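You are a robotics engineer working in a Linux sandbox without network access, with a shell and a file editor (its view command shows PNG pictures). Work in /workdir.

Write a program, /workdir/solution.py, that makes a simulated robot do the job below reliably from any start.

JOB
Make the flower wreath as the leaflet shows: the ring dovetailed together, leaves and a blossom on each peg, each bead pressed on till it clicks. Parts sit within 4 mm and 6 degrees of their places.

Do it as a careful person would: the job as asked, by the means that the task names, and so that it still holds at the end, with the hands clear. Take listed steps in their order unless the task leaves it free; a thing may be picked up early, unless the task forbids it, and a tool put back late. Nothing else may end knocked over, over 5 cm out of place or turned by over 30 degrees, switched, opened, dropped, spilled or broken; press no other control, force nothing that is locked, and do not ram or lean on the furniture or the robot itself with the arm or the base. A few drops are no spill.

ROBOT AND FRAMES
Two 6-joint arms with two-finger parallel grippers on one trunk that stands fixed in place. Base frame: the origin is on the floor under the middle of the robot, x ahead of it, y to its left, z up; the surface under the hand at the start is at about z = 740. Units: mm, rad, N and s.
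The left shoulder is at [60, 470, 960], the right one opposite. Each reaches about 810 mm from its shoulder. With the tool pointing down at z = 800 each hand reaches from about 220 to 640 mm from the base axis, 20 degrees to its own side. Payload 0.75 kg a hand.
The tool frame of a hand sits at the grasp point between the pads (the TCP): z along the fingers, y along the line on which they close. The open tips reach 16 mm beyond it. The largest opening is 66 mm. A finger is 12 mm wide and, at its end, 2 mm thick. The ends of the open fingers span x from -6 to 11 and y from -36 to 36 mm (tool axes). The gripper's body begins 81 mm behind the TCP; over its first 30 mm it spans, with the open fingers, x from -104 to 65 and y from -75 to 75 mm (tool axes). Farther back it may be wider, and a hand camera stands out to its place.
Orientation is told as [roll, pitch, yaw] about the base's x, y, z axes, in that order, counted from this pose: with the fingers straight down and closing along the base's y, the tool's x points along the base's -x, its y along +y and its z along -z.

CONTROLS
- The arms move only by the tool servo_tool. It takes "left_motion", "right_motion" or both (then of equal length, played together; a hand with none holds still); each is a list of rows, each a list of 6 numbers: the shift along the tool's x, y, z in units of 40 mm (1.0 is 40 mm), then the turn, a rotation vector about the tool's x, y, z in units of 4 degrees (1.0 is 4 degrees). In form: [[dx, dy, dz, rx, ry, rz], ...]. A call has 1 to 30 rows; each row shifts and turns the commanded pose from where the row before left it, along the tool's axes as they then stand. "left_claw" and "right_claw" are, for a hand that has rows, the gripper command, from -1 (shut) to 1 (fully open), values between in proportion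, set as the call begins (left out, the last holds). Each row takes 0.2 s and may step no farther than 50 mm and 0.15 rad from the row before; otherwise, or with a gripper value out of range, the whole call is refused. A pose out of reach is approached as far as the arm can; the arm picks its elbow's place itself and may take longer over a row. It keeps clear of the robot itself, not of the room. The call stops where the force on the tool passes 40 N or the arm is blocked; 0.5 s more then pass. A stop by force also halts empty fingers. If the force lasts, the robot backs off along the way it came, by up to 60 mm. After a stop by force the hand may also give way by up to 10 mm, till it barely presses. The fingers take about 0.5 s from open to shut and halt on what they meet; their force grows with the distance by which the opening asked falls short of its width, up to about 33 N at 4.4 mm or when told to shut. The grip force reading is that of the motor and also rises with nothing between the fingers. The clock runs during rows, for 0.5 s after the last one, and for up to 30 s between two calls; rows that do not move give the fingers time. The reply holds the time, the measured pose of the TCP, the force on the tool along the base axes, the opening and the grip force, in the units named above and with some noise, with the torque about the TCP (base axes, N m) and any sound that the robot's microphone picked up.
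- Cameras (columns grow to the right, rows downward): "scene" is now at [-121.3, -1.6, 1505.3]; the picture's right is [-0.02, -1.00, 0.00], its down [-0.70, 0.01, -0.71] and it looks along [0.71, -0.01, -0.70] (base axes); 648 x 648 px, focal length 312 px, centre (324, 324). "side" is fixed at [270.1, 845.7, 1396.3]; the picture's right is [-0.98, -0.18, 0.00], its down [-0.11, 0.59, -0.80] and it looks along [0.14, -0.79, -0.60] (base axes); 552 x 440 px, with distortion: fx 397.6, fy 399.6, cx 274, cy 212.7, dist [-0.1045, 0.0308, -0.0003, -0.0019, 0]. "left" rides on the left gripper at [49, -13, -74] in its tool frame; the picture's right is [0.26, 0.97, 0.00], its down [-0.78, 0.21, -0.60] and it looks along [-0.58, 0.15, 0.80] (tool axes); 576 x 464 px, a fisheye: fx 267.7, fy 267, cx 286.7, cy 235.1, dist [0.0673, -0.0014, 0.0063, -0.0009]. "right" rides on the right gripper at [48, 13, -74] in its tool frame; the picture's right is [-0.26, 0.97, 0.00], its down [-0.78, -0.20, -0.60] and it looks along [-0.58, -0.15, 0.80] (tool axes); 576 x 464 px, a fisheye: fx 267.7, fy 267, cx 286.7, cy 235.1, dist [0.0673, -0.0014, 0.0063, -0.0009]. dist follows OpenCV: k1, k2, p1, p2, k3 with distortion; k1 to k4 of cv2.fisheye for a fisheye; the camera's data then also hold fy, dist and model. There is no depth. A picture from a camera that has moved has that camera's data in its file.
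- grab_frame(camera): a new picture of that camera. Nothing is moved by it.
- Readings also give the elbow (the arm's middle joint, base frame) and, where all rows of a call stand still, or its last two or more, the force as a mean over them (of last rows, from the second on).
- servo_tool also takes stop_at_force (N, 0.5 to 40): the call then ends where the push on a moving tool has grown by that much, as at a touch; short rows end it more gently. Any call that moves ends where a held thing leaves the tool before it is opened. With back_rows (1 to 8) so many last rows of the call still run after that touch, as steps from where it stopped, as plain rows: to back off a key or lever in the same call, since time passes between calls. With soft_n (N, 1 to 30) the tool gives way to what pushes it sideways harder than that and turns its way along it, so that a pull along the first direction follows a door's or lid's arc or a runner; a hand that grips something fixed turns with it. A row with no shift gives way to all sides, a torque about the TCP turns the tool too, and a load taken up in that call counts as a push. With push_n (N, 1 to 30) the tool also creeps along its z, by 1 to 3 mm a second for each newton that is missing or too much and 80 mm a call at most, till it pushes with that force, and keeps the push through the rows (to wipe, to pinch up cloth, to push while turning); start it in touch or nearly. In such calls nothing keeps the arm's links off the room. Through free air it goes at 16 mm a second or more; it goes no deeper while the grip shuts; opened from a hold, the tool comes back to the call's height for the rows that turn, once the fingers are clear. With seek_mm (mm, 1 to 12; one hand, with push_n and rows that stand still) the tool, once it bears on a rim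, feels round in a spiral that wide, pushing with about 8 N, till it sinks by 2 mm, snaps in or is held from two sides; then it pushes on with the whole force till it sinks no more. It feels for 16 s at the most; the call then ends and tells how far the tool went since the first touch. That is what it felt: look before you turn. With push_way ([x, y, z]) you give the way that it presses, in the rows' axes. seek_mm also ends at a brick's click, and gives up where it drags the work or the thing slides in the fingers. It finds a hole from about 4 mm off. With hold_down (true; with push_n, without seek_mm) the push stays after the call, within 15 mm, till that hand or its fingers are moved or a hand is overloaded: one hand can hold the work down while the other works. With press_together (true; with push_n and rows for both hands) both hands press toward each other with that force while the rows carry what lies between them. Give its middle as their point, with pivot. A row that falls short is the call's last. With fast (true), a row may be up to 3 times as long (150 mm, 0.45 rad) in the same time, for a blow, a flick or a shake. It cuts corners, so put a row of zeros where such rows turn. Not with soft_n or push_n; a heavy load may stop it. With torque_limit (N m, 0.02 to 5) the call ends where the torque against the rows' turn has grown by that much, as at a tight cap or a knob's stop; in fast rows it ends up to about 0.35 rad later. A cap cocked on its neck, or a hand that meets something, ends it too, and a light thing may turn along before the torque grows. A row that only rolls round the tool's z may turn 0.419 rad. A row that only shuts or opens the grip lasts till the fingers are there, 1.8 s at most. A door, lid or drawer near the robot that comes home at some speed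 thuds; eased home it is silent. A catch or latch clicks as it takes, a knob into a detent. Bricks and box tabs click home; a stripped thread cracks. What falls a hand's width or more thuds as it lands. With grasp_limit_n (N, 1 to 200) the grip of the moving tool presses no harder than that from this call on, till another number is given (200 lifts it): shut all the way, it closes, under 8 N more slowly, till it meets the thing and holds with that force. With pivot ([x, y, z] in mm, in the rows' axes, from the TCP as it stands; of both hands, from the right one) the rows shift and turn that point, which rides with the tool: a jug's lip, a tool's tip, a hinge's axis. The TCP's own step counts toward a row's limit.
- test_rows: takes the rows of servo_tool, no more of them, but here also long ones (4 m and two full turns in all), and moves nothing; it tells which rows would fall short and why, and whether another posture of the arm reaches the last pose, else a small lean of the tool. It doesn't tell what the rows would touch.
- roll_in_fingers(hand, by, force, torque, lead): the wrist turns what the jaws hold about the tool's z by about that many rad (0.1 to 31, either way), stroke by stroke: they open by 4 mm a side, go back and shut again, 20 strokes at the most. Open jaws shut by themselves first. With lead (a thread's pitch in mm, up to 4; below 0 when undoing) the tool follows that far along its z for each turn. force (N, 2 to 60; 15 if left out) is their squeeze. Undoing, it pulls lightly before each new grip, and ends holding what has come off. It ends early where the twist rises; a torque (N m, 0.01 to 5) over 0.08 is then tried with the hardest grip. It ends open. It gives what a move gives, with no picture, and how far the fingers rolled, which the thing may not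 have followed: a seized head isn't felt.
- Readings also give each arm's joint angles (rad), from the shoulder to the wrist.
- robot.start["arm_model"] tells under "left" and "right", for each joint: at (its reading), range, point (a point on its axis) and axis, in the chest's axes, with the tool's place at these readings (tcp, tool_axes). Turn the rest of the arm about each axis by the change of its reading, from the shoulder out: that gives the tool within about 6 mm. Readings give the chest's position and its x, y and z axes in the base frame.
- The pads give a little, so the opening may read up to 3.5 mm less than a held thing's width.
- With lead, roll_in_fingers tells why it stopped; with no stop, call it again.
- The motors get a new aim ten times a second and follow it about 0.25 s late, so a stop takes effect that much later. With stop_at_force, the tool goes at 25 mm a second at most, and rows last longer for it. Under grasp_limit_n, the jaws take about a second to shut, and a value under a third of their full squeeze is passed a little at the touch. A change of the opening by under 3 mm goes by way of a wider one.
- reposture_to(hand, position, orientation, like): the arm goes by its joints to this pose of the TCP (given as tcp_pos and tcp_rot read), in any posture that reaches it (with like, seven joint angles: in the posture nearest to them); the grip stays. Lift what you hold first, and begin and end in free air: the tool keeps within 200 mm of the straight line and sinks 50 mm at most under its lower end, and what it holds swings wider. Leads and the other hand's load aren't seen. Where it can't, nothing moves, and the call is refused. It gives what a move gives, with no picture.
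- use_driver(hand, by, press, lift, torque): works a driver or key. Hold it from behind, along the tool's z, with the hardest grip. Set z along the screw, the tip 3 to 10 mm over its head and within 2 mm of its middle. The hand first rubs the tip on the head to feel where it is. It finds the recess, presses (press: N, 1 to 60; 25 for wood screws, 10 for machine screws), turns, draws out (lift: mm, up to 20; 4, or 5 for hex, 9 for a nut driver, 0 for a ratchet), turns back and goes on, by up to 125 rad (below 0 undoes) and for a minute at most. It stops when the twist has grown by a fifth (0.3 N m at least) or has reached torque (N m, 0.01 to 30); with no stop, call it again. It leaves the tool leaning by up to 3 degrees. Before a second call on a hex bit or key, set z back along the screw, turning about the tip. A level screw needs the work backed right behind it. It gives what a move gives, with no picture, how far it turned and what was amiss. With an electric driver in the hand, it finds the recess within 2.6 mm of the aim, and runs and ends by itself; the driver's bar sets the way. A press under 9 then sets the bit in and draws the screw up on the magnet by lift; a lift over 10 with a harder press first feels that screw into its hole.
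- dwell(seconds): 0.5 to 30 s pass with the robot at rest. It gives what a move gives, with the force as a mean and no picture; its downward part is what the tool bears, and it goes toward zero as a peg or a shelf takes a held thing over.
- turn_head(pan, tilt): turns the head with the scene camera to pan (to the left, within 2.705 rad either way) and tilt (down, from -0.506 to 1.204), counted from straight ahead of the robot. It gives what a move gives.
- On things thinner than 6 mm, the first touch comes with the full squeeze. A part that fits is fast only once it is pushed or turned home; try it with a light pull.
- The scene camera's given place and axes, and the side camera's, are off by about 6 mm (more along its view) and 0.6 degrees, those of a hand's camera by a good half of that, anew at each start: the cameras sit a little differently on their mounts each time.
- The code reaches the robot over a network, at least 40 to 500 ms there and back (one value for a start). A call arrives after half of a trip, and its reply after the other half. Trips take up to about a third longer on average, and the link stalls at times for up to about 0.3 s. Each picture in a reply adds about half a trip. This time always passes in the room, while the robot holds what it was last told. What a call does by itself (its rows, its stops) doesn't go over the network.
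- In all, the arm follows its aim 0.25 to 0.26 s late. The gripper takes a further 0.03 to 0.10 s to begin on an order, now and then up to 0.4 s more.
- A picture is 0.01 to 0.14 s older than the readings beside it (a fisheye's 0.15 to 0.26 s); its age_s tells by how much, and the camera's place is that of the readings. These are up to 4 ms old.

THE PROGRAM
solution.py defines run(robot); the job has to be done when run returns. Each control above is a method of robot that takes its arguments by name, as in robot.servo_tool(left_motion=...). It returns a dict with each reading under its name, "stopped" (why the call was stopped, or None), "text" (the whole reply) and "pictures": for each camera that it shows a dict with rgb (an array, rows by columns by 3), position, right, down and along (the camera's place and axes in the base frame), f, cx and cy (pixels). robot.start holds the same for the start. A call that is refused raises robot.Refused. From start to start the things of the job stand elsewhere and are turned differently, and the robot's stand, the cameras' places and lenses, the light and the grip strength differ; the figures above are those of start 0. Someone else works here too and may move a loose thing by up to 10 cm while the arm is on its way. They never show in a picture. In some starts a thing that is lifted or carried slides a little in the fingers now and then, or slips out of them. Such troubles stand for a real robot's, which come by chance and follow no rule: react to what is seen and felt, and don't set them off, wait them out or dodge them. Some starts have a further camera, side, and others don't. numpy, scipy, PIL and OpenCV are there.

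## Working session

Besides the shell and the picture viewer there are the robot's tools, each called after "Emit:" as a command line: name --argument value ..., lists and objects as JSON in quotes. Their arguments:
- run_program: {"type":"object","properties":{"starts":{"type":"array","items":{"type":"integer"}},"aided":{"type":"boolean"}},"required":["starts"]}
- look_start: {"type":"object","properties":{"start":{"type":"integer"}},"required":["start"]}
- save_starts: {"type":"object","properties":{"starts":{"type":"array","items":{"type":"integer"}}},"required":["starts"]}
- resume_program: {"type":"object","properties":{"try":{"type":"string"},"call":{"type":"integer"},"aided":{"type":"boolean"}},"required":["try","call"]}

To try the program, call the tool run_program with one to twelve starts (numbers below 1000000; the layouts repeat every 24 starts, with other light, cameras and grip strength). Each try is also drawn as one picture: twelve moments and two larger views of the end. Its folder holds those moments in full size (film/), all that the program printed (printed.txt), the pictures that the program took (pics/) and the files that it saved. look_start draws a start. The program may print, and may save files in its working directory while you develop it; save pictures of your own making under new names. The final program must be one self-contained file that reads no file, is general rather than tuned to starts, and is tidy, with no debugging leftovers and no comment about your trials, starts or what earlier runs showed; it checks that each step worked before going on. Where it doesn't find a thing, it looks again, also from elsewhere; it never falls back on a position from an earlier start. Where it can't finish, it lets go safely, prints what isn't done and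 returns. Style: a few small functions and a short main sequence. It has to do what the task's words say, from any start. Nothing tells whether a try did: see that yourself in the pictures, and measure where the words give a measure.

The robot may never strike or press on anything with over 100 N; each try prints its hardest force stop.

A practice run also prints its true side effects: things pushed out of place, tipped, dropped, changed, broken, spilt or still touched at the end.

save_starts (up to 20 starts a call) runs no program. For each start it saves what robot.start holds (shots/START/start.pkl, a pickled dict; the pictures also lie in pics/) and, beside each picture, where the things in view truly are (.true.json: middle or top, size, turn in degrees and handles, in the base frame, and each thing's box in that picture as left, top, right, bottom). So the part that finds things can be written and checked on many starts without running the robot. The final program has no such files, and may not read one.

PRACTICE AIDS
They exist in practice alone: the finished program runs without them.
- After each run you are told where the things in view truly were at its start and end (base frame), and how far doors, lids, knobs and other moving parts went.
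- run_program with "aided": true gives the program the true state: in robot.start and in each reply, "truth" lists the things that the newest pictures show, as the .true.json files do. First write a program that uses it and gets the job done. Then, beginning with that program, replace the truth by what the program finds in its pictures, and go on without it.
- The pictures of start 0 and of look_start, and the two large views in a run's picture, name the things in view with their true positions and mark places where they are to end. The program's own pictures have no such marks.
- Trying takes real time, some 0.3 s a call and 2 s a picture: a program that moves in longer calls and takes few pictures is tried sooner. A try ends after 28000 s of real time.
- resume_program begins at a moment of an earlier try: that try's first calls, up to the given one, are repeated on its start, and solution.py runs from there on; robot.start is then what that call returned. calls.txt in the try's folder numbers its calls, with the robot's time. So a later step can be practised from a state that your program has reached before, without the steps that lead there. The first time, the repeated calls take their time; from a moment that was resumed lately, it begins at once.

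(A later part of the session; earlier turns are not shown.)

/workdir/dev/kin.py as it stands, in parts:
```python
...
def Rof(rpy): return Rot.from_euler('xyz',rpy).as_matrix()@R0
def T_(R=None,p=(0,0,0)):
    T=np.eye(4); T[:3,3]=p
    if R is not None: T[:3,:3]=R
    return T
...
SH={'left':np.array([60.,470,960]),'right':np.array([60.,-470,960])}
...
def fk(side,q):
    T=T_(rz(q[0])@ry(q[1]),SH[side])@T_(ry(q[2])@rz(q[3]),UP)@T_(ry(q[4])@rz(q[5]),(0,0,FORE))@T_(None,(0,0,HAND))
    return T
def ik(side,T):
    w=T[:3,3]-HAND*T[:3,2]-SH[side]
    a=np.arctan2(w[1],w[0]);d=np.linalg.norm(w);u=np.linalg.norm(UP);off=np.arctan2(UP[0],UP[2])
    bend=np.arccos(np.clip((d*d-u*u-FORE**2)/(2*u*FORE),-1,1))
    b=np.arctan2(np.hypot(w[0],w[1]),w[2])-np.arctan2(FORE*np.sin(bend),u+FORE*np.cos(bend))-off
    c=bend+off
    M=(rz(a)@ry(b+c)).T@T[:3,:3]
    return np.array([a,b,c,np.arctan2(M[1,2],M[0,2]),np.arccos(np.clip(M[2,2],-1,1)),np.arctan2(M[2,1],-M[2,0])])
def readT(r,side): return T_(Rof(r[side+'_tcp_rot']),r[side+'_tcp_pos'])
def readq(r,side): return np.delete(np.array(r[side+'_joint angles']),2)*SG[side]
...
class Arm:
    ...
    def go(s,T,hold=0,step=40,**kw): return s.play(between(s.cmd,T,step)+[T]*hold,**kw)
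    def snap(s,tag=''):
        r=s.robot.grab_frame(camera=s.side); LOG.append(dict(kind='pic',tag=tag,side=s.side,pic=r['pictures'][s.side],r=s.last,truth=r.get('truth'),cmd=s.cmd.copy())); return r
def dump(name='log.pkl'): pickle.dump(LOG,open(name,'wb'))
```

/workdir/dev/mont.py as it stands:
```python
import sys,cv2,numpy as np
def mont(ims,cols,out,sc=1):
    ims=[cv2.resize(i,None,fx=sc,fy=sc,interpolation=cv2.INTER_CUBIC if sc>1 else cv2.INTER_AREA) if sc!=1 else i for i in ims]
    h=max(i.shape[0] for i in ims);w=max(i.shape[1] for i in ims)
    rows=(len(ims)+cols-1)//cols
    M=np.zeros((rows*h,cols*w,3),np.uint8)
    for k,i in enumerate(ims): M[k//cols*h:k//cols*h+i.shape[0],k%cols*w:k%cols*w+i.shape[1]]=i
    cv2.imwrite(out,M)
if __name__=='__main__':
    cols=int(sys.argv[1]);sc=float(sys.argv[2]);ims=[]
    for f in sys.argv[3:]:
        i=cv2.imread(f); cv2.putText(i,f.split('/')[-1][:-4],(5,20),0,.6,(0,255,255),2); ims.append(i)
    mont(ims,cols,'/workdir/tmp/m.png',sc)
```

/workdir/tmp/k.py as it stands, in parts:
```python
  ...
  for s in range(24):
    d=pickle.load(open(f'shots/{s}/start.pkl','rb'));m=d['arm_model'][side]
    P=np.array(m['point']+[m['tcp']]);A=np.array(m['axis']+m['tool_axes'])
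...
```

Emit:
run_program --starts '[0,1,2,3]' --aided true

```text
start 0: the program ran to its end; ended at 139 s after 140 calls; force stops 0; side effects: none; picture: runs/004_start0/film.png
truly, at the start (base frame, mm): bow segment middle [606.0, -138.0, 756.0], turned -94.0 degrees; ring segment middle [329.0, -119.0, 758.0], turned -81.0 degrees; leaf spray middle [618.0, -307.0, 762.0], turned -90.0 degrees; felt blossom middle [549.0, -501.0, 763.0], turned -67.0 degrees; ring segment middle [393.0, 422.0, 755.0], turned 101.0 degrees; leaf spray middle [538.0, -307.0, 762.0], turned -90.0 degrees; felt blossom middle [604.0, -421.0, 763.0], turned -44.0 degrees; ring segment middle [537.0, 281.0, 765.0], turned -167.0 degrees; leaf spray middle [458.0, -306.0, 762.0], turned -90.0 degrees; felt blossom middle [498.0, -420.0, 763.0], turned -21.0 degrees; ring segment middle [477.0, -112.0, 758.0], turned -59.0 degrees; leaf spray middle [378.0, -306.0, 762.0], turned -90.0 degrees; felt blossom middle [447.0, -500.0, 763.0], turned 2.0 degrees; ring segment middle [392.0, 114.0, 765.0], turned 50.0 degrees; leaf spray middle [400.0, 266.0, 762.0], turned 0.0 degrees; felt blossom middle [392.0, -420.0, 763.0], turned 25.0 degrees
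truly, at the end (base frame, mm): bow segment middle [606.0, -138.0, 756.0], turned -94.0 degrees; ring segment middle [329.0, -119.0, 758.0], turned -81.0 degrees; leaf spray middle [618.0, -307.0, 762.0], turned -90.0 degrees; felt blossom middle [549.0, -501.0, 763.0], turned -67.0 degrees; ring segment middle [393.0, 422.0, 755.0], turned 101.0 degrees; leaf spray middle [538.0, -307.0, 762.0], turned -90.0 degrees; felt blossom middle [604.0, -421.0, 763.0], turned -44.0 degrees; ring segment middle [537.0, 281.0, 765.0], turned -167.0 degrees; leaf spray middle [458.0, -306.0, 762.0], turned -90.0 degrees; felt blossom middle [498.0, -420.0, 763.0], turned -21.0 degrees; ring segment middle [477.0, -112.0, 758.0], turned -59.0 degrees; leaf spray middle [378.0, -306.0, 762.0], turned -90.0 degrees; felt blossom middle [447.0, -500.0, 763.0], turned 2.0 degrees; ring segment middle [392.0, 114.0, 765.0], turned 50.0 degrees; leaf spray middle [400.0, 266.0, 762.0], turned 0.0 degrees; felt blossom middle [392.0, -420.0, 763.0], turned 25.0 degrees
112.86909461021423 99.3
153.02641487121582 138.5

start 1: the program ran to its end; ended at 138 s after 140 calls; force stops 0; side effects: none; picture: runs/004_start1/film.png
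truly, at the start (base frame, mm): bow segment middle [478.0, 39.0, 756.0], turned -76.0 degrees; ring segment middle [494.0, 188.0, 763.0], turned 102.0 degrees; leaf spray middle [598.0, -174.0, 762.0], turned -92.0 degrees; felt blossom middle [522.0, -365.0, 763.0], turned -69.0 degrees; ring segment middle [511.0, 553.0, 755.0], turned -177.0 degrees; leaf spray middle [518.0, -171.0, 762.0], turned -92.0 degrees; felt blossom middle [580.0, -287.0, 763.0], turned -46.0 degrees; ring segment middle [400.0, 543.0, 762.0], turned 85.0 degrees; leaf spray middle [439.0, -167.0, 762.0], turned -92.0 degrees; felt blossom middle [474.0, -282.0, 763.0], turned -23.0 degrees; ring segment middle [581.0, 86.0, 758.0], turned -86.0 degrees; leaf spray middle [359.0, -164.0, 762.0], turned -92.0 degrees; felt blossom middle [420.0, -360.0, 763.0], turned 0.0 degrees; ring segment middle [351.0, 197.0, 764.0], turned -96.0 degrees; leaf spray middle [400.0, 416.0, 762.0], turned 0.0 degrees; felt blossom middle [368.0, -278.0, 763.0], turned 23.0 degrees
truly, at the end (base frame, mm): bow segment middle [478.0, 39.0, 756.0], turned -76.0 degrees; ring segment middle [494.0, 188.0, 763.0], turned 102.0 degrees; leaf spray middle [598.0, -174.0, 762.0], turned -92.0 degrees; felt blossom middle [522.0, -365.0, 763.0], turned -69.0 degrees; ring segment middle [511.0, 553.0, 755.0], turned -177.0 degrees; leaf spray middle [518.0, -171.0, 762.0], turned -92.0 degrees; felt blossom middle [580.0, -287.0, 763.0], turned -46.0 degrees; ring segment middle [400.0, 543.0, 762.0], turned 85.0 degrees; leaf spray middle [439.0, -167.0, 762.0], turned -92.0 degrees; felt blossom middle [474.0, -282.0, 763.0], turned -23.0 degrees; ring segment middle [581.0, 86.0, 758.0], turned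 -86.0 degrees; leaf spray middle [359.0, -164.0, 762.0], turned -92.0 degrees; felt blossom middle [420.0, -360.0, 763.0], turned 0.0 degrees; ring segment middle [351.0, 197.0, 764.0], turned -96.0 degrees; leaf spray middle [400.0, 416.0, 762.0], turned 0.0 degrees; felt blossom middle [368.0, -278.0, 763.0], turned 23.0 degrees
113.97924876213074 98.8
152.95812559127808 137.5

start 2: the program ran to its end; ended at 163 s after 140 calls; force stops 0; side effects: none; picture: runs/004_start2/film.png
truly, at the start (base frame, mm): bow segment middle [551.0, 63.0, 756.0], turned -8.0 degrees; ring segment middle [445.0, 146.0, 758.0], turned -91.0 degrees; leaf spray middle [598.0, -116.0, 762.0], turned -92.0 degrees; felt blossom middle [522.0, -307.0, 763.0], turned -69.0 degrees; ring segment middle [426.0, 251.0, 764.0], turned -5.0 degrees; leaf spray middle [518.0, -113.0, 762.0], turned -92.0 degrees; felt blossom middle [580.0, -229.0, 763.0], turned -46.0 degrees; ring segment middle [581.0, 178.0, 758.0], turned -174.0 degrees; leaf spray middle [438.0, -110.0, 762.0], turned -92.0 degrees; felt blossom middle [474.0, -224.0, 763.0], turned -23.0 degrees; ring segment middle [334.0, 74.0, 758.0], turned -90.0 degrees; leaf spray middle [358.0, -106.0, 762.0], turned -92.0 degrees; felt blossom middle [420.0, -302.0, 763.0], turned 0.0 degrees; ring segment middle [471.0, 610.0, 755.0], turned -168.0 degrees; leaf spray middle [400.0, 466.0, 762.0], turned 0.0 degrees; felt blossom middle [368.0, -220.0, 763.0], turned 23.0 degrees
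truly, at the end (base frame, mm): bow segment middle [551.0, 63.0, 756.0], turned -8.0 degrees; ring segment middle [445.0, 146.0, 758.0], turned -91.0 degrees; leaf spray middle [598.0, -116.0, 762.0], turned -92.0 degrees; felt blossom middle [522.0, -307.0, 763.0], turned -69.0 degrees; ring segment middle [426.0, 251.0, 764.0], turned -5.0 degrees; leaf spray middle [518.0, -113.0, 762.0], turned -92.0 degrees; felt blossom middle [580.0, -229.0, 763.0], turned -46.0 degrees; ring segment middle [581.0, 178.0, 758.0], turned -174.0 degrees; leaf spray middle [438.0, -110.0, 762.0], turned -92.0 degrees; felt blossom middle [474.0, -224.0, 763.0], turned -23.0 degrees; ring segment middle [334.0, 74.0, 758.0], turned -90.0 degrees; leaf spray middle [358.0, -106.0, 762.0], turned -92.0 degrees; felt blossom middle [420.0, -302.0, 763.0], turned 0.0 degrees; ring segment middle [471.0, 610.0, 755.0], turned -168.0 degrees; leaf spray middle [400.0, 466.0, 762.0], turned 0.0 degrees; felt blossom middle [368.0, -220.0, 763.0], turned 23.0 degrees
131.8586015701294 118.7
174.9836118221283 162.7

start 3: the program ran to its end; ended at 151 s after 140 calls; force stops 0; side effects: none; picture: runs/004_start3/film.png
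truly, at the start (base frame, mm): bow segment middle [457.0, -40.0, 756.0], turned -3.0 degrees; ring segment middle [565.0, 16.0, 758.0], turned -93.0 degrees; leaf spray middle [583.0, -235.0, 762.0], turned -90.0 degrees; felt blossom middle [517.0, -430.0, 763.0], turned -67.0 degrees; ring segment middle [595.0, 174.0, 765.0], turned -22.0 degrees; leaf spray middle [503.0, -235.0, 762.0], turned -90.0 degrees; felt blossom middle [571.0, -349.0, 763.0], turned -44.0 degrees; ring segment middle [634.0, 480.0, 761.0], turned 7.0 degrees; leaf spray middle [424.0, -236.0, 762.0], turned -90.0 degrees; felt blossom middle [465.0, -349.0, 763.0], turned -21.0 degrees; ring segment middle [427.0, 176.0, 765.0], turned -143.0 degrees; leaf spray middle [344.0, -237.0, 762.0], turned -90.0 degrees; felt blossom middle [415.0, -429.0, 763.0], turned 2.0 degrees; ring segment middle [409.0, 278.0, 765.0], turned 0.0 degrees; leaf spray middle [400.0, 366.0, 762.0], turned 0.0 degrees; felt blossom middle [358.0, -350.0, 763.0], turned 25.0 degrees
truly, at the end (base frame, mm): bow segment middle [457.0, -40.0, 756.0], turned -3.0 degrees; ring segment middle [565.0, 16.0, 758.0], turned -93.0 degrees; leaf spray middle [583.0, -235.0, 762.0], turned -90.0 degrees; felt blossom middle [517.0, -430.0, 763.0], turned -67.0 degrees; ring segment middle [595.0, 174.0, 765.0], turned -22.0 degrees; leaf spray middle [503.0, -235.0, 762.0], turned -90.0 degrees; felt blossom middle [571.0, -349.0, 763.0], turned -44.0 degrees; ring segment middle [634.0, 480.0, 761.0], turned 7.0 degrees; leaf spray middle [424.0, -236.0, 762.0], turned -90.0 degrees; felt blossom middle [465.0, -349.0, 763.0], turned -21.0 degrees; ring segment middle [427.0, 176.0, 765.0], turned -143.0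 degrees; leaf spray middle [344.0, -237.0, 762.0], turned -90.0 degrees; felt blossom middle [415.0, -429.0, 763.0], turned 2.0 degrees; ring segment middle [409.0, 278.0, 765.0], turned 0.0 degrees; leaf spray middle [400.0, 366.0, 762.0], turned 0.0 degrees; felt blossom middle [358.0, -350.0, 763.0], turned 25.0 degrees
123.44996953010559 109.3
166.26912260055542 151.2
```

```bash
ls /workdir/runs
```

```text
003_start0
004_start0
004_start1
004_start2
004_start3
```

```bash
cd /workdir && python3 -c "import matplotlib" ; cat > tmp/j.py <<'EOF'
import sys; sys.path.insert(0,'dev')
from kin import *
np.set_printoptions(precision=1,suppress=True,linewidth=200)
for s in (0,2):
    L=pickle.load(open(f'runs/004_start{s}/log.pkl','rb'))
    q0=ik('left',L[1]['cmd'])
    for j in range(6):
        E=[e for e in L if e['tag']==f'j{j}']
        if s==0: print(j,'cmd',np.array([(ik('left',e['cmd'])-q0)[j]*1000 for e in E]))
        print(j,'act',np.array([(ik('left',readT(e['r'],'left'))-q0)[j]*1000 for e in E]))
    if s==0:
      qp=None
      for e in L[-20:]:
        qc=ik('left',e['cmd']);q=ik('left',readT(e['r'],'left'))
        if qp is not None: print(e['tag'],'dq',(q-qp)*1000,'cmd-q',(qc-q)*1000,'rd',(readq(e['r'],'left')-q)*1000,e['r']['left_ft_force'],e['r']['left_moment'])
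        qp=q
EOF
python3 tmp/j.py
```

```text
0 cmd [-30. -24. -18. -12.  -6.   0.   6.  12.   9.   6.   3.   0.  -3.  -6.  -9. -12. -15. -15.]
0 act [-26.1 -26.4 -20.7 -14.9  -8.8  -3.2   1.1   7.5   7.6   7.4   3.5   0.8  -2.4  -4.7  -7.7 -10.4 -13.1 -13.2]
1 cmd [-30. -24. -18. -12.  -6.   0.   6.  12.   9.   6.   3.   0.  -3.  -6.  -9. -12. -15. -15.]
1 act [-3.2 -2.5 -3.4 -3.5 -5.2 -3.4 -3.8 -3.2 -1.5 -1.6 -1.8 -1.9 -1.5 -1.1 -1.3 -1.8 -1.4 -2.6]
2 cmd [-30. -24. -18. -12.  -6.   0.   6.  12.   9.   6.   3.   0.  -3.  -6.  -9. -12. -15. -15.]
2 act [-27.  -26.9 -22.6 -12.2  -8.9  -2.2  -2.1   9.5  10.8  11.6  10.7  11.5   6.4   2.2   2.2  -3.1  -3.3  -3.7]
3 cmd [-50. -40. -30. -20. -10.   0.  10.  20.  15.  10.   5.   0.  -5. -10. -15. -20. -25. -25.]
3 act [-47.6 -45.5 -32.1 -28.9 -16.5  -5.1   5.2  14.6  15.6   4.2   4.2   4.2  -7.2  -7.2 -17.6 -19.6 -31.  -31. ]
4 cmd [-50. -40. -30. -20. -10.  -0.  10.  20.  15.  10.   5.  -0.  -5. -10. -15. -20. -25. -25.]
4 act [-44.5 -43.9 -35.  -22.5 -10.    1.3  12.5  14.8  14.8  15.    9.9   8.9   2.4  -6.1  -8.5 -18.3 -19.  -18.3]
5 cmd [-50. -40. -30. -20. -10.  -0.  10.  20.  15.  10.   5.  -0.  -5. -10. -15. -20. -25. -25.]
5 act [-36.6 -41.6 -33.9 -24.  -14.9   2.    9.   16.   16.   16.   11.1   6.2   1.3  -4.7 -11.6 -18.8 -18.8 -18.9]
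wait dq [-1.1  0.2 -0.7  2.2  4.4 -0.7] cmd-q [ -5.3 -22.1   4.5  10.7   2.1  -2. ] rd [ 0.4 -0.6  1.  -0.5 -0.9  0.8] [5.1, -4.8, -0.6] [-0.13, -0.05, 0.03]
rand dq [  7.3  -1.4  31.9  25.9 -42.4  34.5] cmd-q [ -1.9 -18.4   0.9  13.4   0.3  -1.7] rd [ 0.1  0.8 -2.9 -0.4  1.5  1.3] [5.6, -6.0, 0.1] [0.01, 0.11, 0.02]
wait dq [ 1.1 -0.3  1.3  0.  -1.   1. ] cmd-q [ -3.  -18.   -0.4  13.4   1.3  -2.7] rd [-1.   1.1 -2.2 -0.4  1.5  0.3] [5.6, -6.4, 0.2] [0.04, 0.11, 0.05]
rand dq [ 56.1   1.   -2.2 -44.4  75.4  13.1] cmd-q [  0.9   8.4 -13.8   3.6   7.4  -2.4] rd [0.9 0.2 0.  1.  1.1 1.2] [-6.9, 6.5, -0.1] [-0.09, -0.11, 0.03]
wait dq [ 0.1 -0.8 -3.3 -1.   5.2 -0.7] cmd-q [  0.8   9.2 -10.4   4.6   2.2  -1.7] rd [ 0.8  1.  -2.7  0.   2.9  1.9] [-2.9, 3.4, 0.2] [0.08, 0.08, -0.01]
rand dq [ 10.8  13.1  -0.8 -22.5 -31.3 -36. ] cmd-q [  3.7  12.1  -6.9   0.3 -10.4  -4.7] rd [ 0.   1.9 -1.9 -0.5  2.2  1. ] [-7.8, 6.4, 0.7] [0.1, 0.09, -0.01]
wait dq [ 0.5  1.1 -1.5 -1.1 -1.6  0.8] cmd-q [ 3.2 10.9 -5.5  1.4 -8.7 -5.6] rd [-0.4  1.7 -3.5  0.6  1.9 -1.9] [-7.0, 5.9, 0.1] [0.12, 0.07, -0.02]
rand dq [-85.3   1.5  -3.7  50.2 -33.2 -39.2] cmd-q [ -4.2 -18.2   0.4   8.3 -11.   -5.9] rd [-0.2 -0.8  0.2 -0.6  1.   1.4] [3.3, -2.5, -0.9] [0.06, 0.1, -0.02]
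wait dq [-0.9 -0.2 -1.7  2.1 -3.  -1.6] cmd-q [ -3.3 -18.    2.1   6.2  -7.9  -4.3] rd [ 0.8 -0.6  1.9 -0.7 -2.   1. ] [3.8, -3.3, -1.1] [0.12, 0.11, 0.01]
rand dq [ 21.6 -32.5  28.7 -32.   38.   10.1] cmd-q [  0.7 -32.4  12.8   2.4  -0.5  -2.3] rd [ 0.2  2.  -2.7  0.3  2.   0.9] [7.5, -7.2, -1.3] [-0.11, -0.15, -0.02]
wait dq [ 1.3 -1.2  2.4 -2.1  2.9 -0.2] cmd-q [ -0.6 -31.2  10.4   4.5  -3.4  -2. ] rd [-0.1 -0.8  0.9 -1.6 -0.8  1.1] [6.8, -6.6, -1.1] [-0.08, -0.1, 0.03]
rand dq [ 56.3  22.2  -4.2 -48.  -11.5  24.9] cmd-q [  3.7  21.3 -18.6   1.2  -0.2   1.3] rd [ 1.6 -0.  -0.9 -0.7  1.6  1.2] [-7.8, 6.4, -0.4] [0.01, 0.04, 0.01]
wait dq [ 2.9  3.7 -4.9 -3.9  1.5  3.9] cmd-q [  0.7  17.6 -13.7   5.2  -1.7  -2.6] rd [ 0.6  0.3 -1.   1.3  0.2 -0.7] [-7.2, 6.1, 0.5] [-0.04, -0.06, 0.01]
rand dq [-13.2 -10.6  20.3  20.5 -22.    2.6] cmd-q [ -3.5 -29.9   1.6  11.2  -1.1   2.3] rd [-0.2 -0.1 -2.3 -0.2  2.2  1.7] [7.7, -7.3, -0.5] [0.08, 0.13, 0.01]
wait dq [-0.4 -2.6  1.8  1.   0.7 -0.7] cmd-q [ -3.1 -27.3  -0.2  10.2  -1.8   3. ] rd [ 0.1  0.5 -0.2 -1.2  1.5  2.3] [8.8, -6.1, -1.6] [0.05, 0.13, 0.02]
rand dq [-27.4  33.8 -37.   21.9   4.2 -50.6] cmd-q [ -4.4  17.5 -12.2   8.9   2.5  -7.2] rd [-0.5  0.7 -0.2 -0.1  0.3  0.9] [-7.6, 7.6, -1.0] [-0.05, -0.06, 0.0]
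wait dq [-0.5  0.7  0.7 -0.  -1.5 -0.5] cmd-q [ -3.9  16.7 -13.    9.    4.   -6.7] rd [ 0.1  0.9 -2.9 -0.   3.8  1.4] [-6.4, 6.1, 0.2] [-0.08, -0.06, 0.0]
rand dq [-40.4   1.4  -2.6  58.2  -3.2  74.5] cmd-q [ -3.2 -25.8   1.5   8.6  -4.1   2.2] rd [ 0.5 -0.4 -0.3  0.7  2.   1.9] [3.0, -1.6, -1.1] [0.08, 0.08, 0.05]
wait dq [-1.3 -0.1 -1.2  2.1  1.2  0.1] cmd-q [ -1.9 -25.7   2.7   6.5  -5.3   2. ] rd [-0.2 -0.4  1.  -1.4  0.8  1.8] [5.8, -6.1, -1.3] [0.06, 0.13, 0.05]
0 act [-26.5 -25.6 -19.1 -14.3  -7.4  -1.3   4.6   9.5  10.    8.6   5.9   3.3  -0.5  -2.9  -7.3 -10.6 -13.6 -13.7]
1 act [3.7 2.2 1.6 1.2 1.5 2.2 1.4 4.6 5.7 5.6 6.8 6.1 6.7 5.6 6.4 6.7 6.7 5.8]
2 act [-24.4 -27.4 -24.2 -10.4  -7.3   2.    3.8  12.3  11.   11.3   9.1   5.    4.8  -3.4  -6.4  -7.9 -10.7  -9.2]
3 act [-45.5 -43.4 -31.  -25.8 -12.4  -7.2   1.2  18.8  14.6  12.5   7.4   4.2  -2.   -5.1 -10.3 -18.6 -23.8 -23.7]
4 act [-37.9 -42.7 -29.  -28.9 -12.8  -3.9  -0.5  18.3  18.6  19.5  13.2  13.9   0.   -2.6  -5.4 -14.5 -16.6 -16.2]
5 act [-47.8 -41.5 -33.6 -21.6 -14.7  -8.9   7.3  12.1  16.1  16.    9.6   2.6  -3.3  -3.5  -7.1 -12.6 -20.1 -22.8]Traceback (most recent call last):
  File "<string>", line 1, in <module>
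    import matplotlib
ModuleNotFoundError: No module named 'matplotlib'
```

```bash
cd /workdir && cat > tmp/j.py <<'EOF'
import sys; sys.path.insert(0,'dev')
from kin import *
np.set_printoptions(precision=2,suppress=True,linewidth=200)
for s in (0,1,2,3):
    L=pickle.load(open(f'runs/004_start{s}/log.pkl','rb'))
    for k in ('right_tcp_pos','right_tcp_rot','right_joint angles','right_ft_force','right_moment','right_elbow'):
        a=np.array([e['r'][k] for e in L[10:]]); sc=1000 if 'rot' in k or 'joint' in k else 1
        if s==0: print(k,a.std(0)*sc,(a[-10:].mean(0)-a[:10].mean(0))*sc)
    D=np.array([ik('left',e['cmd'])-readq(e['r'],'left') for e in L[2:]])*1000
    print('cmd-q pct',np.percentile(D,3,axis=0),np.percentile(D,97,axis=0))
    print('fk-read',np.std([fk('left',readq(e['r'],'left'))[:3,3]-e['r']['left_tcp_pos'] for e in L],axis=0))
L=pickle.load(open(f'runs/004_start0/log.pkl','rb'))
for e in L[20:38]+L[56:74]:
    r=e['r'];print(e['tag'],(ik('left',e['cmd'])*1000).round(0),readq(r,'left')*1000,r['left_tcp_pos'],r['left_tcp_rot'],r['left_elbow'])
EOF
python3 tmp/j.py
```

```text
right_tcp_pos [0.04 0.1  0.22] [ 0.04 -0.24 -0.77]
right_tcp_rot [0.09 0.96 0.  ] [0.1 2.  0. ]
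right_joint angles [0.35 0.94 0.   0.12 0.   1.06 0.45] [-0.8  2.   0.   0.2  0.  -2.6 -1. ]
right_ft_force [0.53 0.51 0.61] [ 0.18 -0.21 -0.35]
right_moment [0.02 0.03 0.02] [ 0.02 -0.09  0.02]
right_elbow [0. 0. 0.] [0. 0. 0.]
cmd-q pct [ -3.93 -27.04 -12.7   -0.89 -10.45  -7.4 ] [ 3.6  16.73  5.41 11.37  4.55  3.49]
fk-read [0.27 0.25 0.31]
cmd-q pct [ -4.98 -29.29 -12.59 -10.58 -10.43  -5.16] [ 4.46 10.15  9.39  0.98  4.15  5.97]
fk-read [0.32 0.29 0.33]
cmd-q pct [ -3.32 -27.34 -15.94  -4.83 -12.45  -7.29] [4.46 9.94 7.46 6.03 4.53 6.34]
fk-read [0.29 0.25 0.33]
cmd-q pct [ -3.72 -24.76 -11.94  -2.   -14.14  -6.29] [ 4.63 13.73  6.8   9.35  6.49  4.59]
fk-read [0.31 0.32 0.37]
j1 [-785.  643. 1160.   -0. 1309.   15.] [-789.  670. 1162.   -0. 1306.   14.] [429.2, 98.5, 881.2] [0.0, -0.005, -0.801] [224.7, 307.2, 1157.6]
j1 [-785.  649. 1160.    0. 1309.   15.] [-787.  670. 1162.   -0. 1312.   16.] [428.5, 99.5, 881.3] [0.0, 0.002, -0.801] [224.7, 307.2, 1157.6]
j1 [-785.  655. 1160.   -0. 1309.   15.] [-787.  668. 1161.   -0. 1314.   16.] [428.5, 99.7, 881.6] [0.0, 0.002, -0.801] [224.7, 307.2, 1157.6]
j1 [-785.  661. 1160.    0. 1309.   15.] [-787.  668. 1161.   -0. 1312.   16.] [428.8, 99.4, 881.8] [0.0, 0.0, -0.801] [224.7, 307.2, 1157.6]
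j1 [-785.  667. 1160.   -0. 1309.   15.] [-787.  668. 1157.   -0. 1316.   16.] [428.7, 99.6, 882.7] [0.0, 0.0, -0.801] [224.7, 307.2, 1157.6]
j1 [-785.  673. 1160.    0. 1309.   15.] [-787.  668. 1157.   -0. 1309.   16.] [429.8, 98.7, 882.5] [0.0, -0.005, -0.801] [224.7, 307.2, 1157.6]
j1 [-785.  679. 1160.    0. 1309.   15.] [-787.  670. 1159.   -0. 1309.   16.] [429.7, 98.9, 882.1] [0.0, -0.005, -0.801] [224.7, 307.2, 1157.6]
j1 [-785.  685. 1160.   -0. 1309.   15.] [-785.  670. 1164.   -5. 1306.   17.] [429.4, 98.9, 880.8] [-0.005, -0.005, -0.803] [225.1, 305.8, 1158.3]
j1 [-785.  682. 1160.    0. 1309.   15.] [-785.  672. 1162.   -5. 1312.   17.] [428.0, 100.1, 879.7] [-0.005, 0.005, -0.801] [225.1, 305.8, 1158.3]
j1 [-785.  679. 1160.    0. 1309.   15.] [-785.  672. 1162.   -2. 1312.   17.] [428.6, 100.7, 879.8] [-0.002, 0.005, -0.803] [225.1, 305.8, 1158.3]
j1 [-785.  676. 1160.   -0. 1309.   15.] [-785.  672. 1161.   -2. 1314.   17.] [428.6, 100.7, 880.0] [-0.002, 0.005, -0.803] [225.1, 305.8, 1158.3]
j1 [-785.  673. 1160.    0. 1309.   15.] [-785.  672. 1161.   -2. 1314.   17.] [428.6, 100.7, 880.1] [-0.002, 0.005, -0.803] [225.1, 305.8, 1158.3]
j1 [-785.  670. 1160.   -0. 1309.   15.] [-785.  672. 1161.   -2. 1314.   17.] [428.7, 100.6, 880.2] [-0.002, 0.005, -0.803] [225.1, 305.8, 1158.3]
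j1 [-785.  667. 1160.   -0. 1309.   15.] [-785.  672. 1161.   -2. 1307.   17.] [429.8, 99.2, 880.4] [-0.002, -0.003, -0.803] [225.1, 305.8, 1158.3]
j1 [-785.  664. 1160.    0. 1309.   15.] [-785.  672. 1161.   -2. 1307.   17.] [429.8, 99.3, 880.4] [-0.002, -0.003, -0.803] [225.1, 305.8, 1158.3]
j1 [-785.  661. 1160.    0. 1309.   15.] [-785.  672. 1161.   -2. 1312.   17.] [429.0, 100.4, 880.3] [-0.002, 0.003, -0.803] [225.1, 305.8, 1158.3]
j1 [-785.  658. 1160.   -0. 1309.   15.] [-785.  672. 1159.   -2. 1319.   17.] [428.7, 100.8, 881.1] [-0.002, 0.007, -0.803] [225.1, 305.8, 1158.3]
j1 [-785.  658. 1160.   -0. 1309.   15.] [-785.  672. 1157.   -2. 1319.   17.] [428.8, 100.6, 881.5] [-0.002, 0.005, -0.803] [225.1, 305.8, 1158.3]
j3 [-785.  673. 1160.  -50. 1309.   15.] [-785.  672. 1159.  -47. 1311.   16.] [423.3, 93.4, 881.3] [-0.046, -0.002, -0.789] [225.1, 305.8, 1158.3]
j3 [-785.  673. 1160.  -40. 1309.   15.] [-785.  672. 1161.  -44. 1312.   14.] [423.5, 94.1, 880.7] [-0.044, 0.002, -0.789] [225.1, 305.8, 1158.3]
j3 [-785.  673. 1160.  -30. 1309.   15.] [-785.  672. 1161.  -33. 1311.   14.] [425.2, 95.3, 880.4] [-0.031, 0.0, -0.791] [225.1, 305.8, 1158.3]
j3 [-785.  673. 1160.  -20. 1309.   15.] [-785.  672. 1161.  -30. 1314.   14.] [424.9, 96.9, 880.2] [-0.028, 0.005, -0.792] [225.1, 305.8, 1158.3]
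j3 [-785.  673. 1160.  -10. 1309.   15.] [-785.  672. 1161.  -16. 1311.   14.] [427.7, 98.2, 880.3] [-0.016, 0.002, -0.794] [225.1, 305.8, 1158.3]
j3 [-785.  673. 1160.    0. 1309.   15.] [-785.  672. 1162.   -5. 1311.   17.] [428.9, 99.8, 880.0] [-0.005, 0.002, -0.801] [225.1, 305.8, 1158.3]
j3 [-785.  673. 1160.   10. 1309.   15.] [-785.  672. 1162.    5. 1311.   16.] [430.2, 101.2, 880.1] [0.005, 0.002, -0.803] [225.1, 305.8, 1158.3]
j3 [-785.  673. 1160.   20. 1309.   15.] [-785.  672. 1162.   16. 1311.   16.] [431.6, 102.8, 879.7] [0.014, 0.004, -0.805] [225.1, 305.8, 1158.3]
j3 [-785.  673. 1160.   15. 1309.   15.] [-785.  672. 1162.   16. 1311.   14.] [431.6, 102.9, 879.7] [0.015, 0.003, -0.803] [225.1, 305.8, 1158.3]
j3 [-785.  673. 1160.   10. 1309.   15.] [-785.  672. 1162.    3. 1311.   17.] [430.2, 101.3, 879.7] [0.004, 0.002, -0.803] [225.1, 305.8, 1158.3]
j3 [-785.  673. 1160.    5. 1309.   15.] [-785.  672. 1162.    3. 1311.   17.] [430.2, 101.3, 879.8] [0.004, 0.002, -0.803] [225.1, 305.8, 1158.3]
j3 [-785.  673. 1160.    0. 1309.   15.] [-785.  672. 1162.    3. 1311.   17.] [430.1, 101.2, 879.8] [0.004, 0.002, -0.803] [225.1, 305.8, 1158.3]
j3 [-785.  673. 1160.   -5. 1309.   15.] [-785.  672. 1162.   -7. 1311.   21.] [428.7, 99.9, 879.9] [-0.007, 0.002, -0.803] [225.1, 305.8, 1158.3]
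j3 [-785.  673. 1160.  -10. 1309.   15.] [-785.  672. 1162.   -7. 1311.   21.] [428.6, 99.9, 879.9] [-0.007, 0.004, -0.803] [225.1, 305.8, 1158.3]
j3 [-785.  673. 1160.  -15. 1309.   15.] [-785.  672. 1162.  -19. 1311.   19.] [426.9, 98.3, 879.6] [-0.017, 0.003, -0.798] [225.1, 305.8, 1158.3]
j3 [-785.  673. 1160.  -20. 1309.   15.] [-785.  672. 1164.  -19. 1311.   17.] [426.9, 98.3, 879.6] [-0.019, 0.004, -0.796] [225.1, 305.8, 1158.3]
j3 [-785.  673. 1160.  -25. 1309.   15.] [-785.  672. 1162.  -30. 1311.   19.] [425.4, 96.8, 879.8] [-0.03, 0.004, -0.794] [225.1, 305.8, 1158.3]
j3 [-785.  673. 1160.  -25. 1309.   15.] [-785.  672. 1162.  -30. 1311.   19.] [425.4, 96.9, 879.7] [-0.03, 0.004, -0.794] [225.1, 305.8, 1158.3]
```

```bash
cd /workdir && cat > dev/cam.py <<'EOF'
import numpy as np, cv2, json
def camT(p):
    T=np.eye(4);M=np.array([p['right'],p['down'],p['along']],float).T
    u,_,v=np.linalg.svd(M);T[:3,:3]=u@v;T[:3,3]=p['position'];return T
def proj(p,X):
    X=np.asarray(X,float);x,y,z=X[...,0],X[...,1],X[...,2];m=p.get('model')
    if m=='fisheye':
        r=np.hypot(x,y)+1e-9;t=np.arctan2(r,z);k=p['dist'];t2=t*t
        s=t*(1+t2*(k[0]+t2*(k[1]+t2*(k[2]+t2*k[3]))))/r;a,b=x*s,y*s
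    else:
        a,b=x/z,y/z
        if m=='radial':
            k=p['dist'];r2=a*a+b*b;g=1+k[0]*r2+k[1]*r2*r2
            a,b=a*g+2*k[2]*a*b+k[3]*(r2+2*a*a),b*g+k[2]*(r2+2*b*b)+2*k[3]*a*b
    return np.stack([p['f']*a+p['cx'],p.get('fy',p['f'])*b+p['cy']],-1)
def rays(p,uv):
    uv=np.asarray(uv,float);a=(uv[...,0]-p['cx'])/p['f'];b=(uv[...,1]-p['cy'])/p.get('fy',p['f']);m=p.get('model')
    if m=='fisheye':
        d=np.hypot(a,b)+1e-9;t=d.copy();k=p['dist']
        for _ in range(12): t2=t*t;t=d/(1+t2*(k[0]+t2*(k[1]+t2*(k[2]+t2*k[3]))))
        return np.stack([a/d*np.sin(t),b/d*np.sin(t),np.cos(t)],-1)
    if m=='radial':
        k=p['dist'];a0,b0=a,b
        for _ in range(8): r2=a*a+b*b;g=1+k[0]*r2+k[1]*r2*r2;a,b=a0/g,b0/g
    v=np.stack([a,b,np.ones_like(a)],-1);return v/np.linalg.norm(v,axis=-1,keepdims=True)
def ap(T,X): return np.asarray(X)@T[:3,:3].T+T[:3,3]
def onplane(p,uv,z,T=None):
    T=camT(p) if T is None else T
    d=rays(p,uv)@T[:3,:3].T;return T[:3,3]+d*((z-T[2,3])/d[...,2])[...,None]
def loadpic(f):
    p=json.load(open(f[:-4]+'.json'));p['rgb']=cv2.imread(f)[...,::-1].copy();return p
EOF
cat > tmp/b.py <<'EOF'
import sys; sys.path.insert(0,'dev')
from cam import *
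from mont import mont
import pickle
rows=[];out={}
for s in range(24):
    d=pickle.load(open(f'shots/{s}/start.pkl','rb'));B=[]
    for c in ('side','scene','left','right'):
        p=d['pictures'][c];im=p['rgb'].astype(float)+4
        y=(np.log(im[...,1]/im[...,2])>0.72)&(im[...,0]>im[...,1])&(im[...,0]>70)&(np.log(im[...,0]/im[...,1])<0.4*np.log(im[...,1]/im[...,2]))
        n,l,st,ce=cv2.connectedComponentsWithStats(y.astype(np.uint8))
        for k in range(1,n):
            if st[k,4]<7 or st[k,4]>400: continue
            X=onplane(p,ce[k],750)
            if not(250<X[0]<760 and -100<X[1]<800):continue
            cr=cv2.resize(cv2.getRectSubPix(p['rgb'],(20,20),tuple(ce[k])),(60,60),interpolation=cv2.INTER_CUBIC)[...,::-1]
            for b in B:
                if np.linalg.norm(b[0]-X)<(25 if c in('side','scene') else 40) and c not in b[1]: b[1][c]=cr;break
            else:
                if c in('side','scene'):B.append((X,{c:cr}))
    print(s,[tuple(int(v) for v in b[0][:2]) for b in B]);out[s]=[b[0][:2].round().tolist() for b in B]
    r=np.zeros((62,7*190+30,3),np.uint8);cv2.putText(r,str(s),(0,30),0,.6,(255,255,255))
    for i,b in enumerate(B[:7]):
        for j,c in enumerate(('side','scene','left')):
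            if c in b[1]: r[:60,30+i*190+j*60:90+i*190+j*60]=b[1][c]
    rows.append(r)
cv2.imwrite('tmp/m.png',np.vstack(rows));json.dump(out,open('dev/beads.json','w'))
EOF
python3 tmp/b.py
```

```text
0 [(434, 15), (352, 11), (698, 269), (574, 387), (641, 411)]
1 [(696, 209), (557, 171), (424, 349), (303, 303), (629, 557)]
2 [(656, 417), (545, 274), (304, 356), (310, 281)]
3 [(670, 273), (480, 419), (450, 499), (382, 472), (327, 490), (486, 445)]
4 [(511, 395), (489, 320), (375, 261), (592, 427), (506, 439)]
5 [(650, 173), (496, 487), (513, 296), (437, 556), (390, 506)]
6 [(308, 368), (377, 589), (641, 214), (629, 351), (706, 510)]
7 [(405, 440), (296, 390)]
8 [(620, 452), (559, 468), (487, 427), (404, 466), (328, 208)]
9 [(504, 217), (304, 504), (302, 407), (291, 343)]
10 [(303, 354), (300, 471), (337, 415), (645, 269), (581, 465), (756, 98)]
11 [(312, 495), (392, 450), (508, 478)]
12 [(743, 138), (507, 508), (281, 322)]
13 [(290, 377), (590, 131), (646, 444), (625, 127), (692, 327)]
14 [(372, 367), (569, 405), (338, 239)]
15 [(669, 356), (631, 424), (301, 254), (302, 104)]
16 [(659, 531), (474, 530)]
17 [(662, 475), (340, 488), (301, 258)]
18 [(711, 341), (347, 249), (339, 346), (576, 427), (339, 412)]
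19 [(631, 453), (540, 424), (494, 422), (399, 445)]
20 []
21 [(334, 179), (438, 154), (695, 255), (274, 404)]
22 [(398, 395), (716, 28), (543, 376), (490, 390), (337, 390), (284, 358)]
23 [(673, 147), (661, 312), (615, 365), (296, 395), (321, 297)]
```

View /workdir/tmp/m.png

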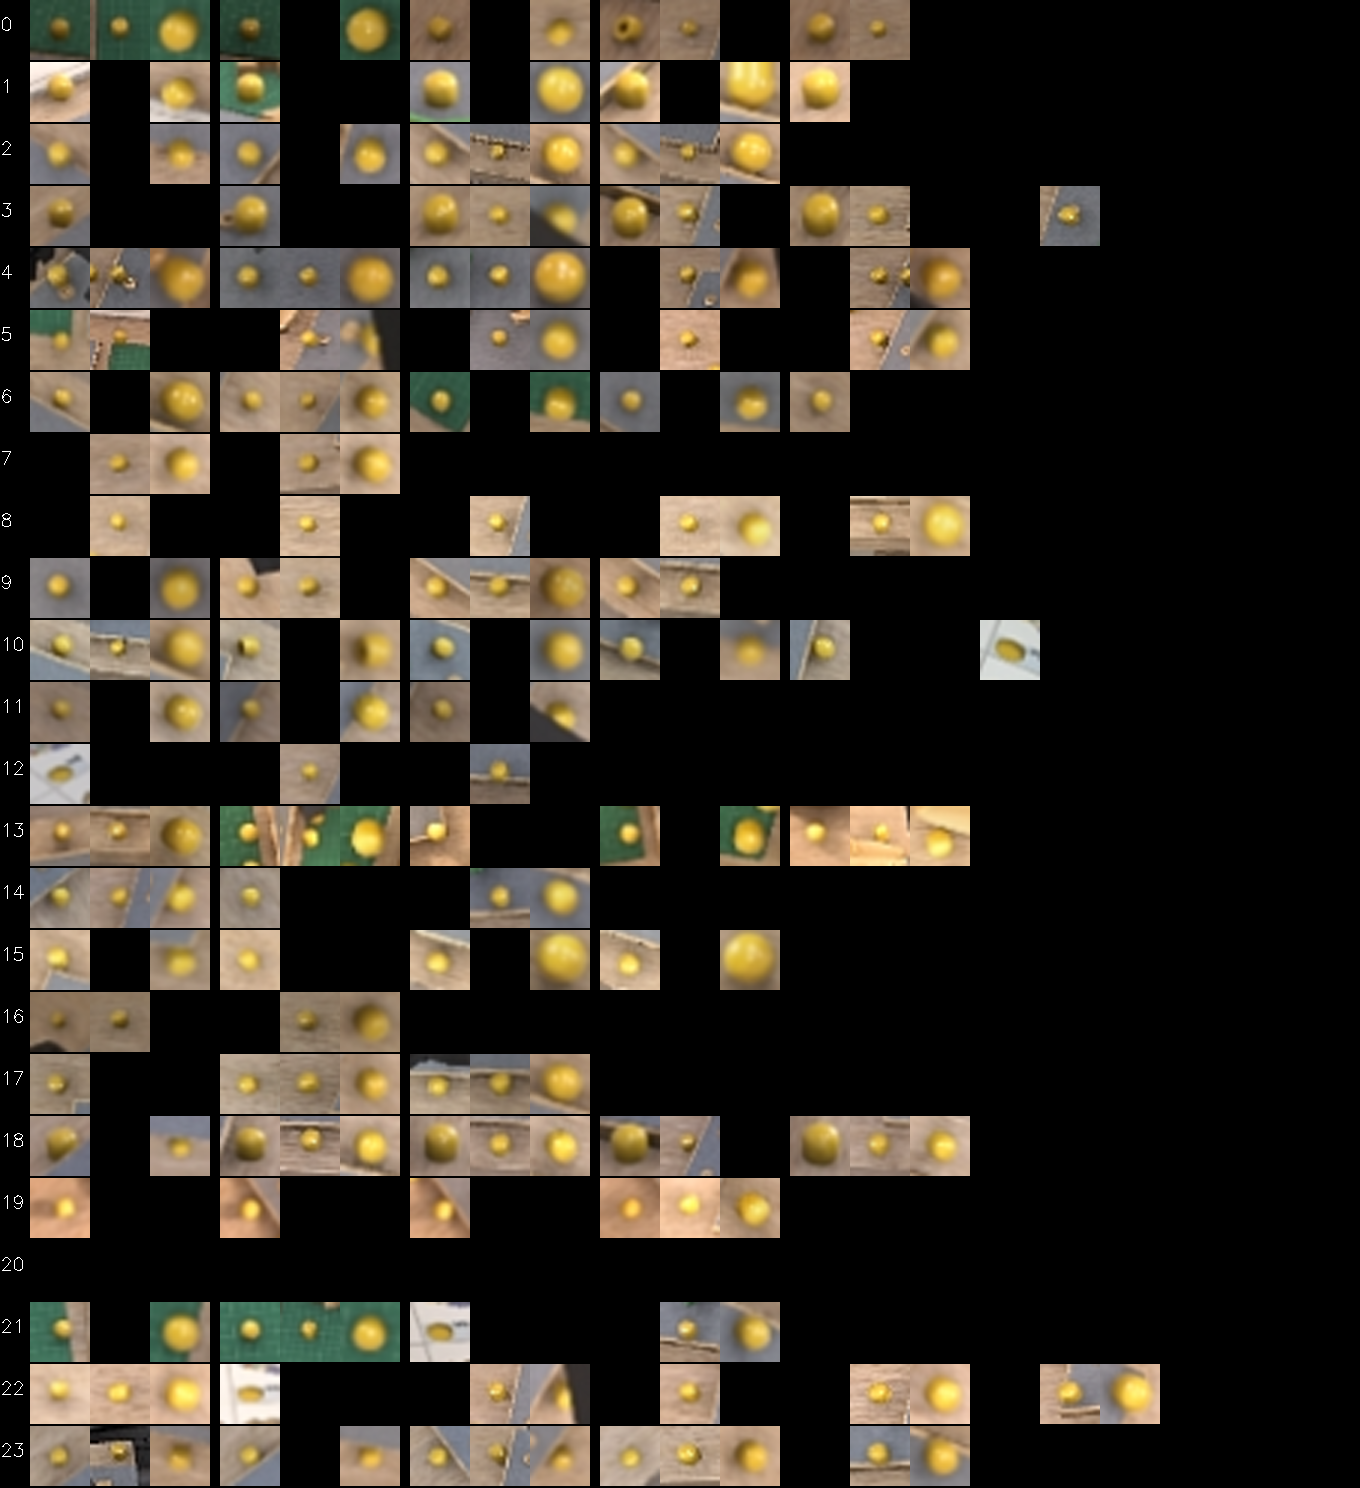

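```bash
cd /workdir
cat dev/kin.py > solution.py; cat >> solution.py <<'EOF'
def az(side,p): return np.arctan2(p[1]-SH[side][1],p[0]-SH[side][0])
def look(A,p,dyaw,pitch,off,tag):
    R=Rof([0,pitch,az(A.side,p)+dyaw]); T=T_(R,np.array(p)-R@np.array(off,float))
    tip=(T@[0,0,16,1])[2]
    if tip<p[2]+12: T[2,3]+=p[2]+12-tip
    if np.linalg.norm(A.cmd[:2,3]-T[:2,3])>80:
        A.go(T_(None,[0,0,50])@A.cmd); A.go(T_(None,[0,0,50])@T)
    A.go(T,hold=2); A.snap(tag)
def run(robot):
    L,R=Arm(robot,'left'),Arm(robot,'right')
    for A,y in((L,480),(R,-480)):
        A.go(T_(Rof([0,0,0]),[330,y,1000]))
        r=robot.reposture_to(hand=A.side,position=[330,y,980],orientation=[0,0,0]); A.cmd=T_(Rof([0,0,0]),[330,y,980]);A.last=r
        print(r['text'][:200],r[A.side+'_tcp_pos'],r[A.side+'_tcp_rot']); r=A.go(A.cmd,hold=3); print(r[A.side+'_tcp_pos'],r[A.side+'_tcp_rot'])
    robot.turn_head(pan=0,tilt=0.9); robot.grab_frame(camera='scene')
    V=[(0,0,(25,0,40)),(1.5,0,(25,0,40)),(2.7,0,(25,0,40)),(-1.5,0,(25,0,40)),(-1.5,-.6,(20,0,15)),(0,-.6,(20,0,15))]
    for p,tag,VV in(([477,-112,773],'seg',V),([378,-306,764],'leaf',V),([392,-420,766],'blue',V),([447,-500,766],'purple',V[:2]),([498,-420,766],'pink',V[:2])):
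        for v in VV: look(R,p,*v,tag)
    look(R,[606,-138,775],0,-.3,(20,0,40),'bow');look(R,[606,-138,775],-.9,-.5,(20,0,30),'bow');look(R,[606,-138,775],.9,-.5,(20,0,30),'bow')
    R.go(T_(Rof([0,-.7,0]),[640,-150,830]),hold=2);R.snap('leaflet')
    R.go(T_(Rof([0,-.9,0]),[680,-160,850]),hold=2);R.snap('leaflet')
    R.go(T_(Rof([0,0,0]),[450,-400,900]))
    for A,y in((R,-680),(L,600)):
        A.go(T_(Rof([0,0,0]),[400,y,900]));A.go(T_(Rof([0,.2,0]),[400,y,820]))
        for c in (1,.5,0,-.5,-1):
            A.go(A.cmd,hold=3,claw=c);A.snap('finger')
        A.go(T_(Rof([0,0,0]),[400,y,900]),claw=1)
    for p,tag,VV in(([574,387,760],'beadside',V),([400,266,766],'leaf',V[:2]),([392,114,780],'seg',V),([352,11,760],'bead',V[:1]+V[4:])):
        for v in VV: look(L,p,*v,tag)
    dump()
EOF
```

```text
(no output)
```

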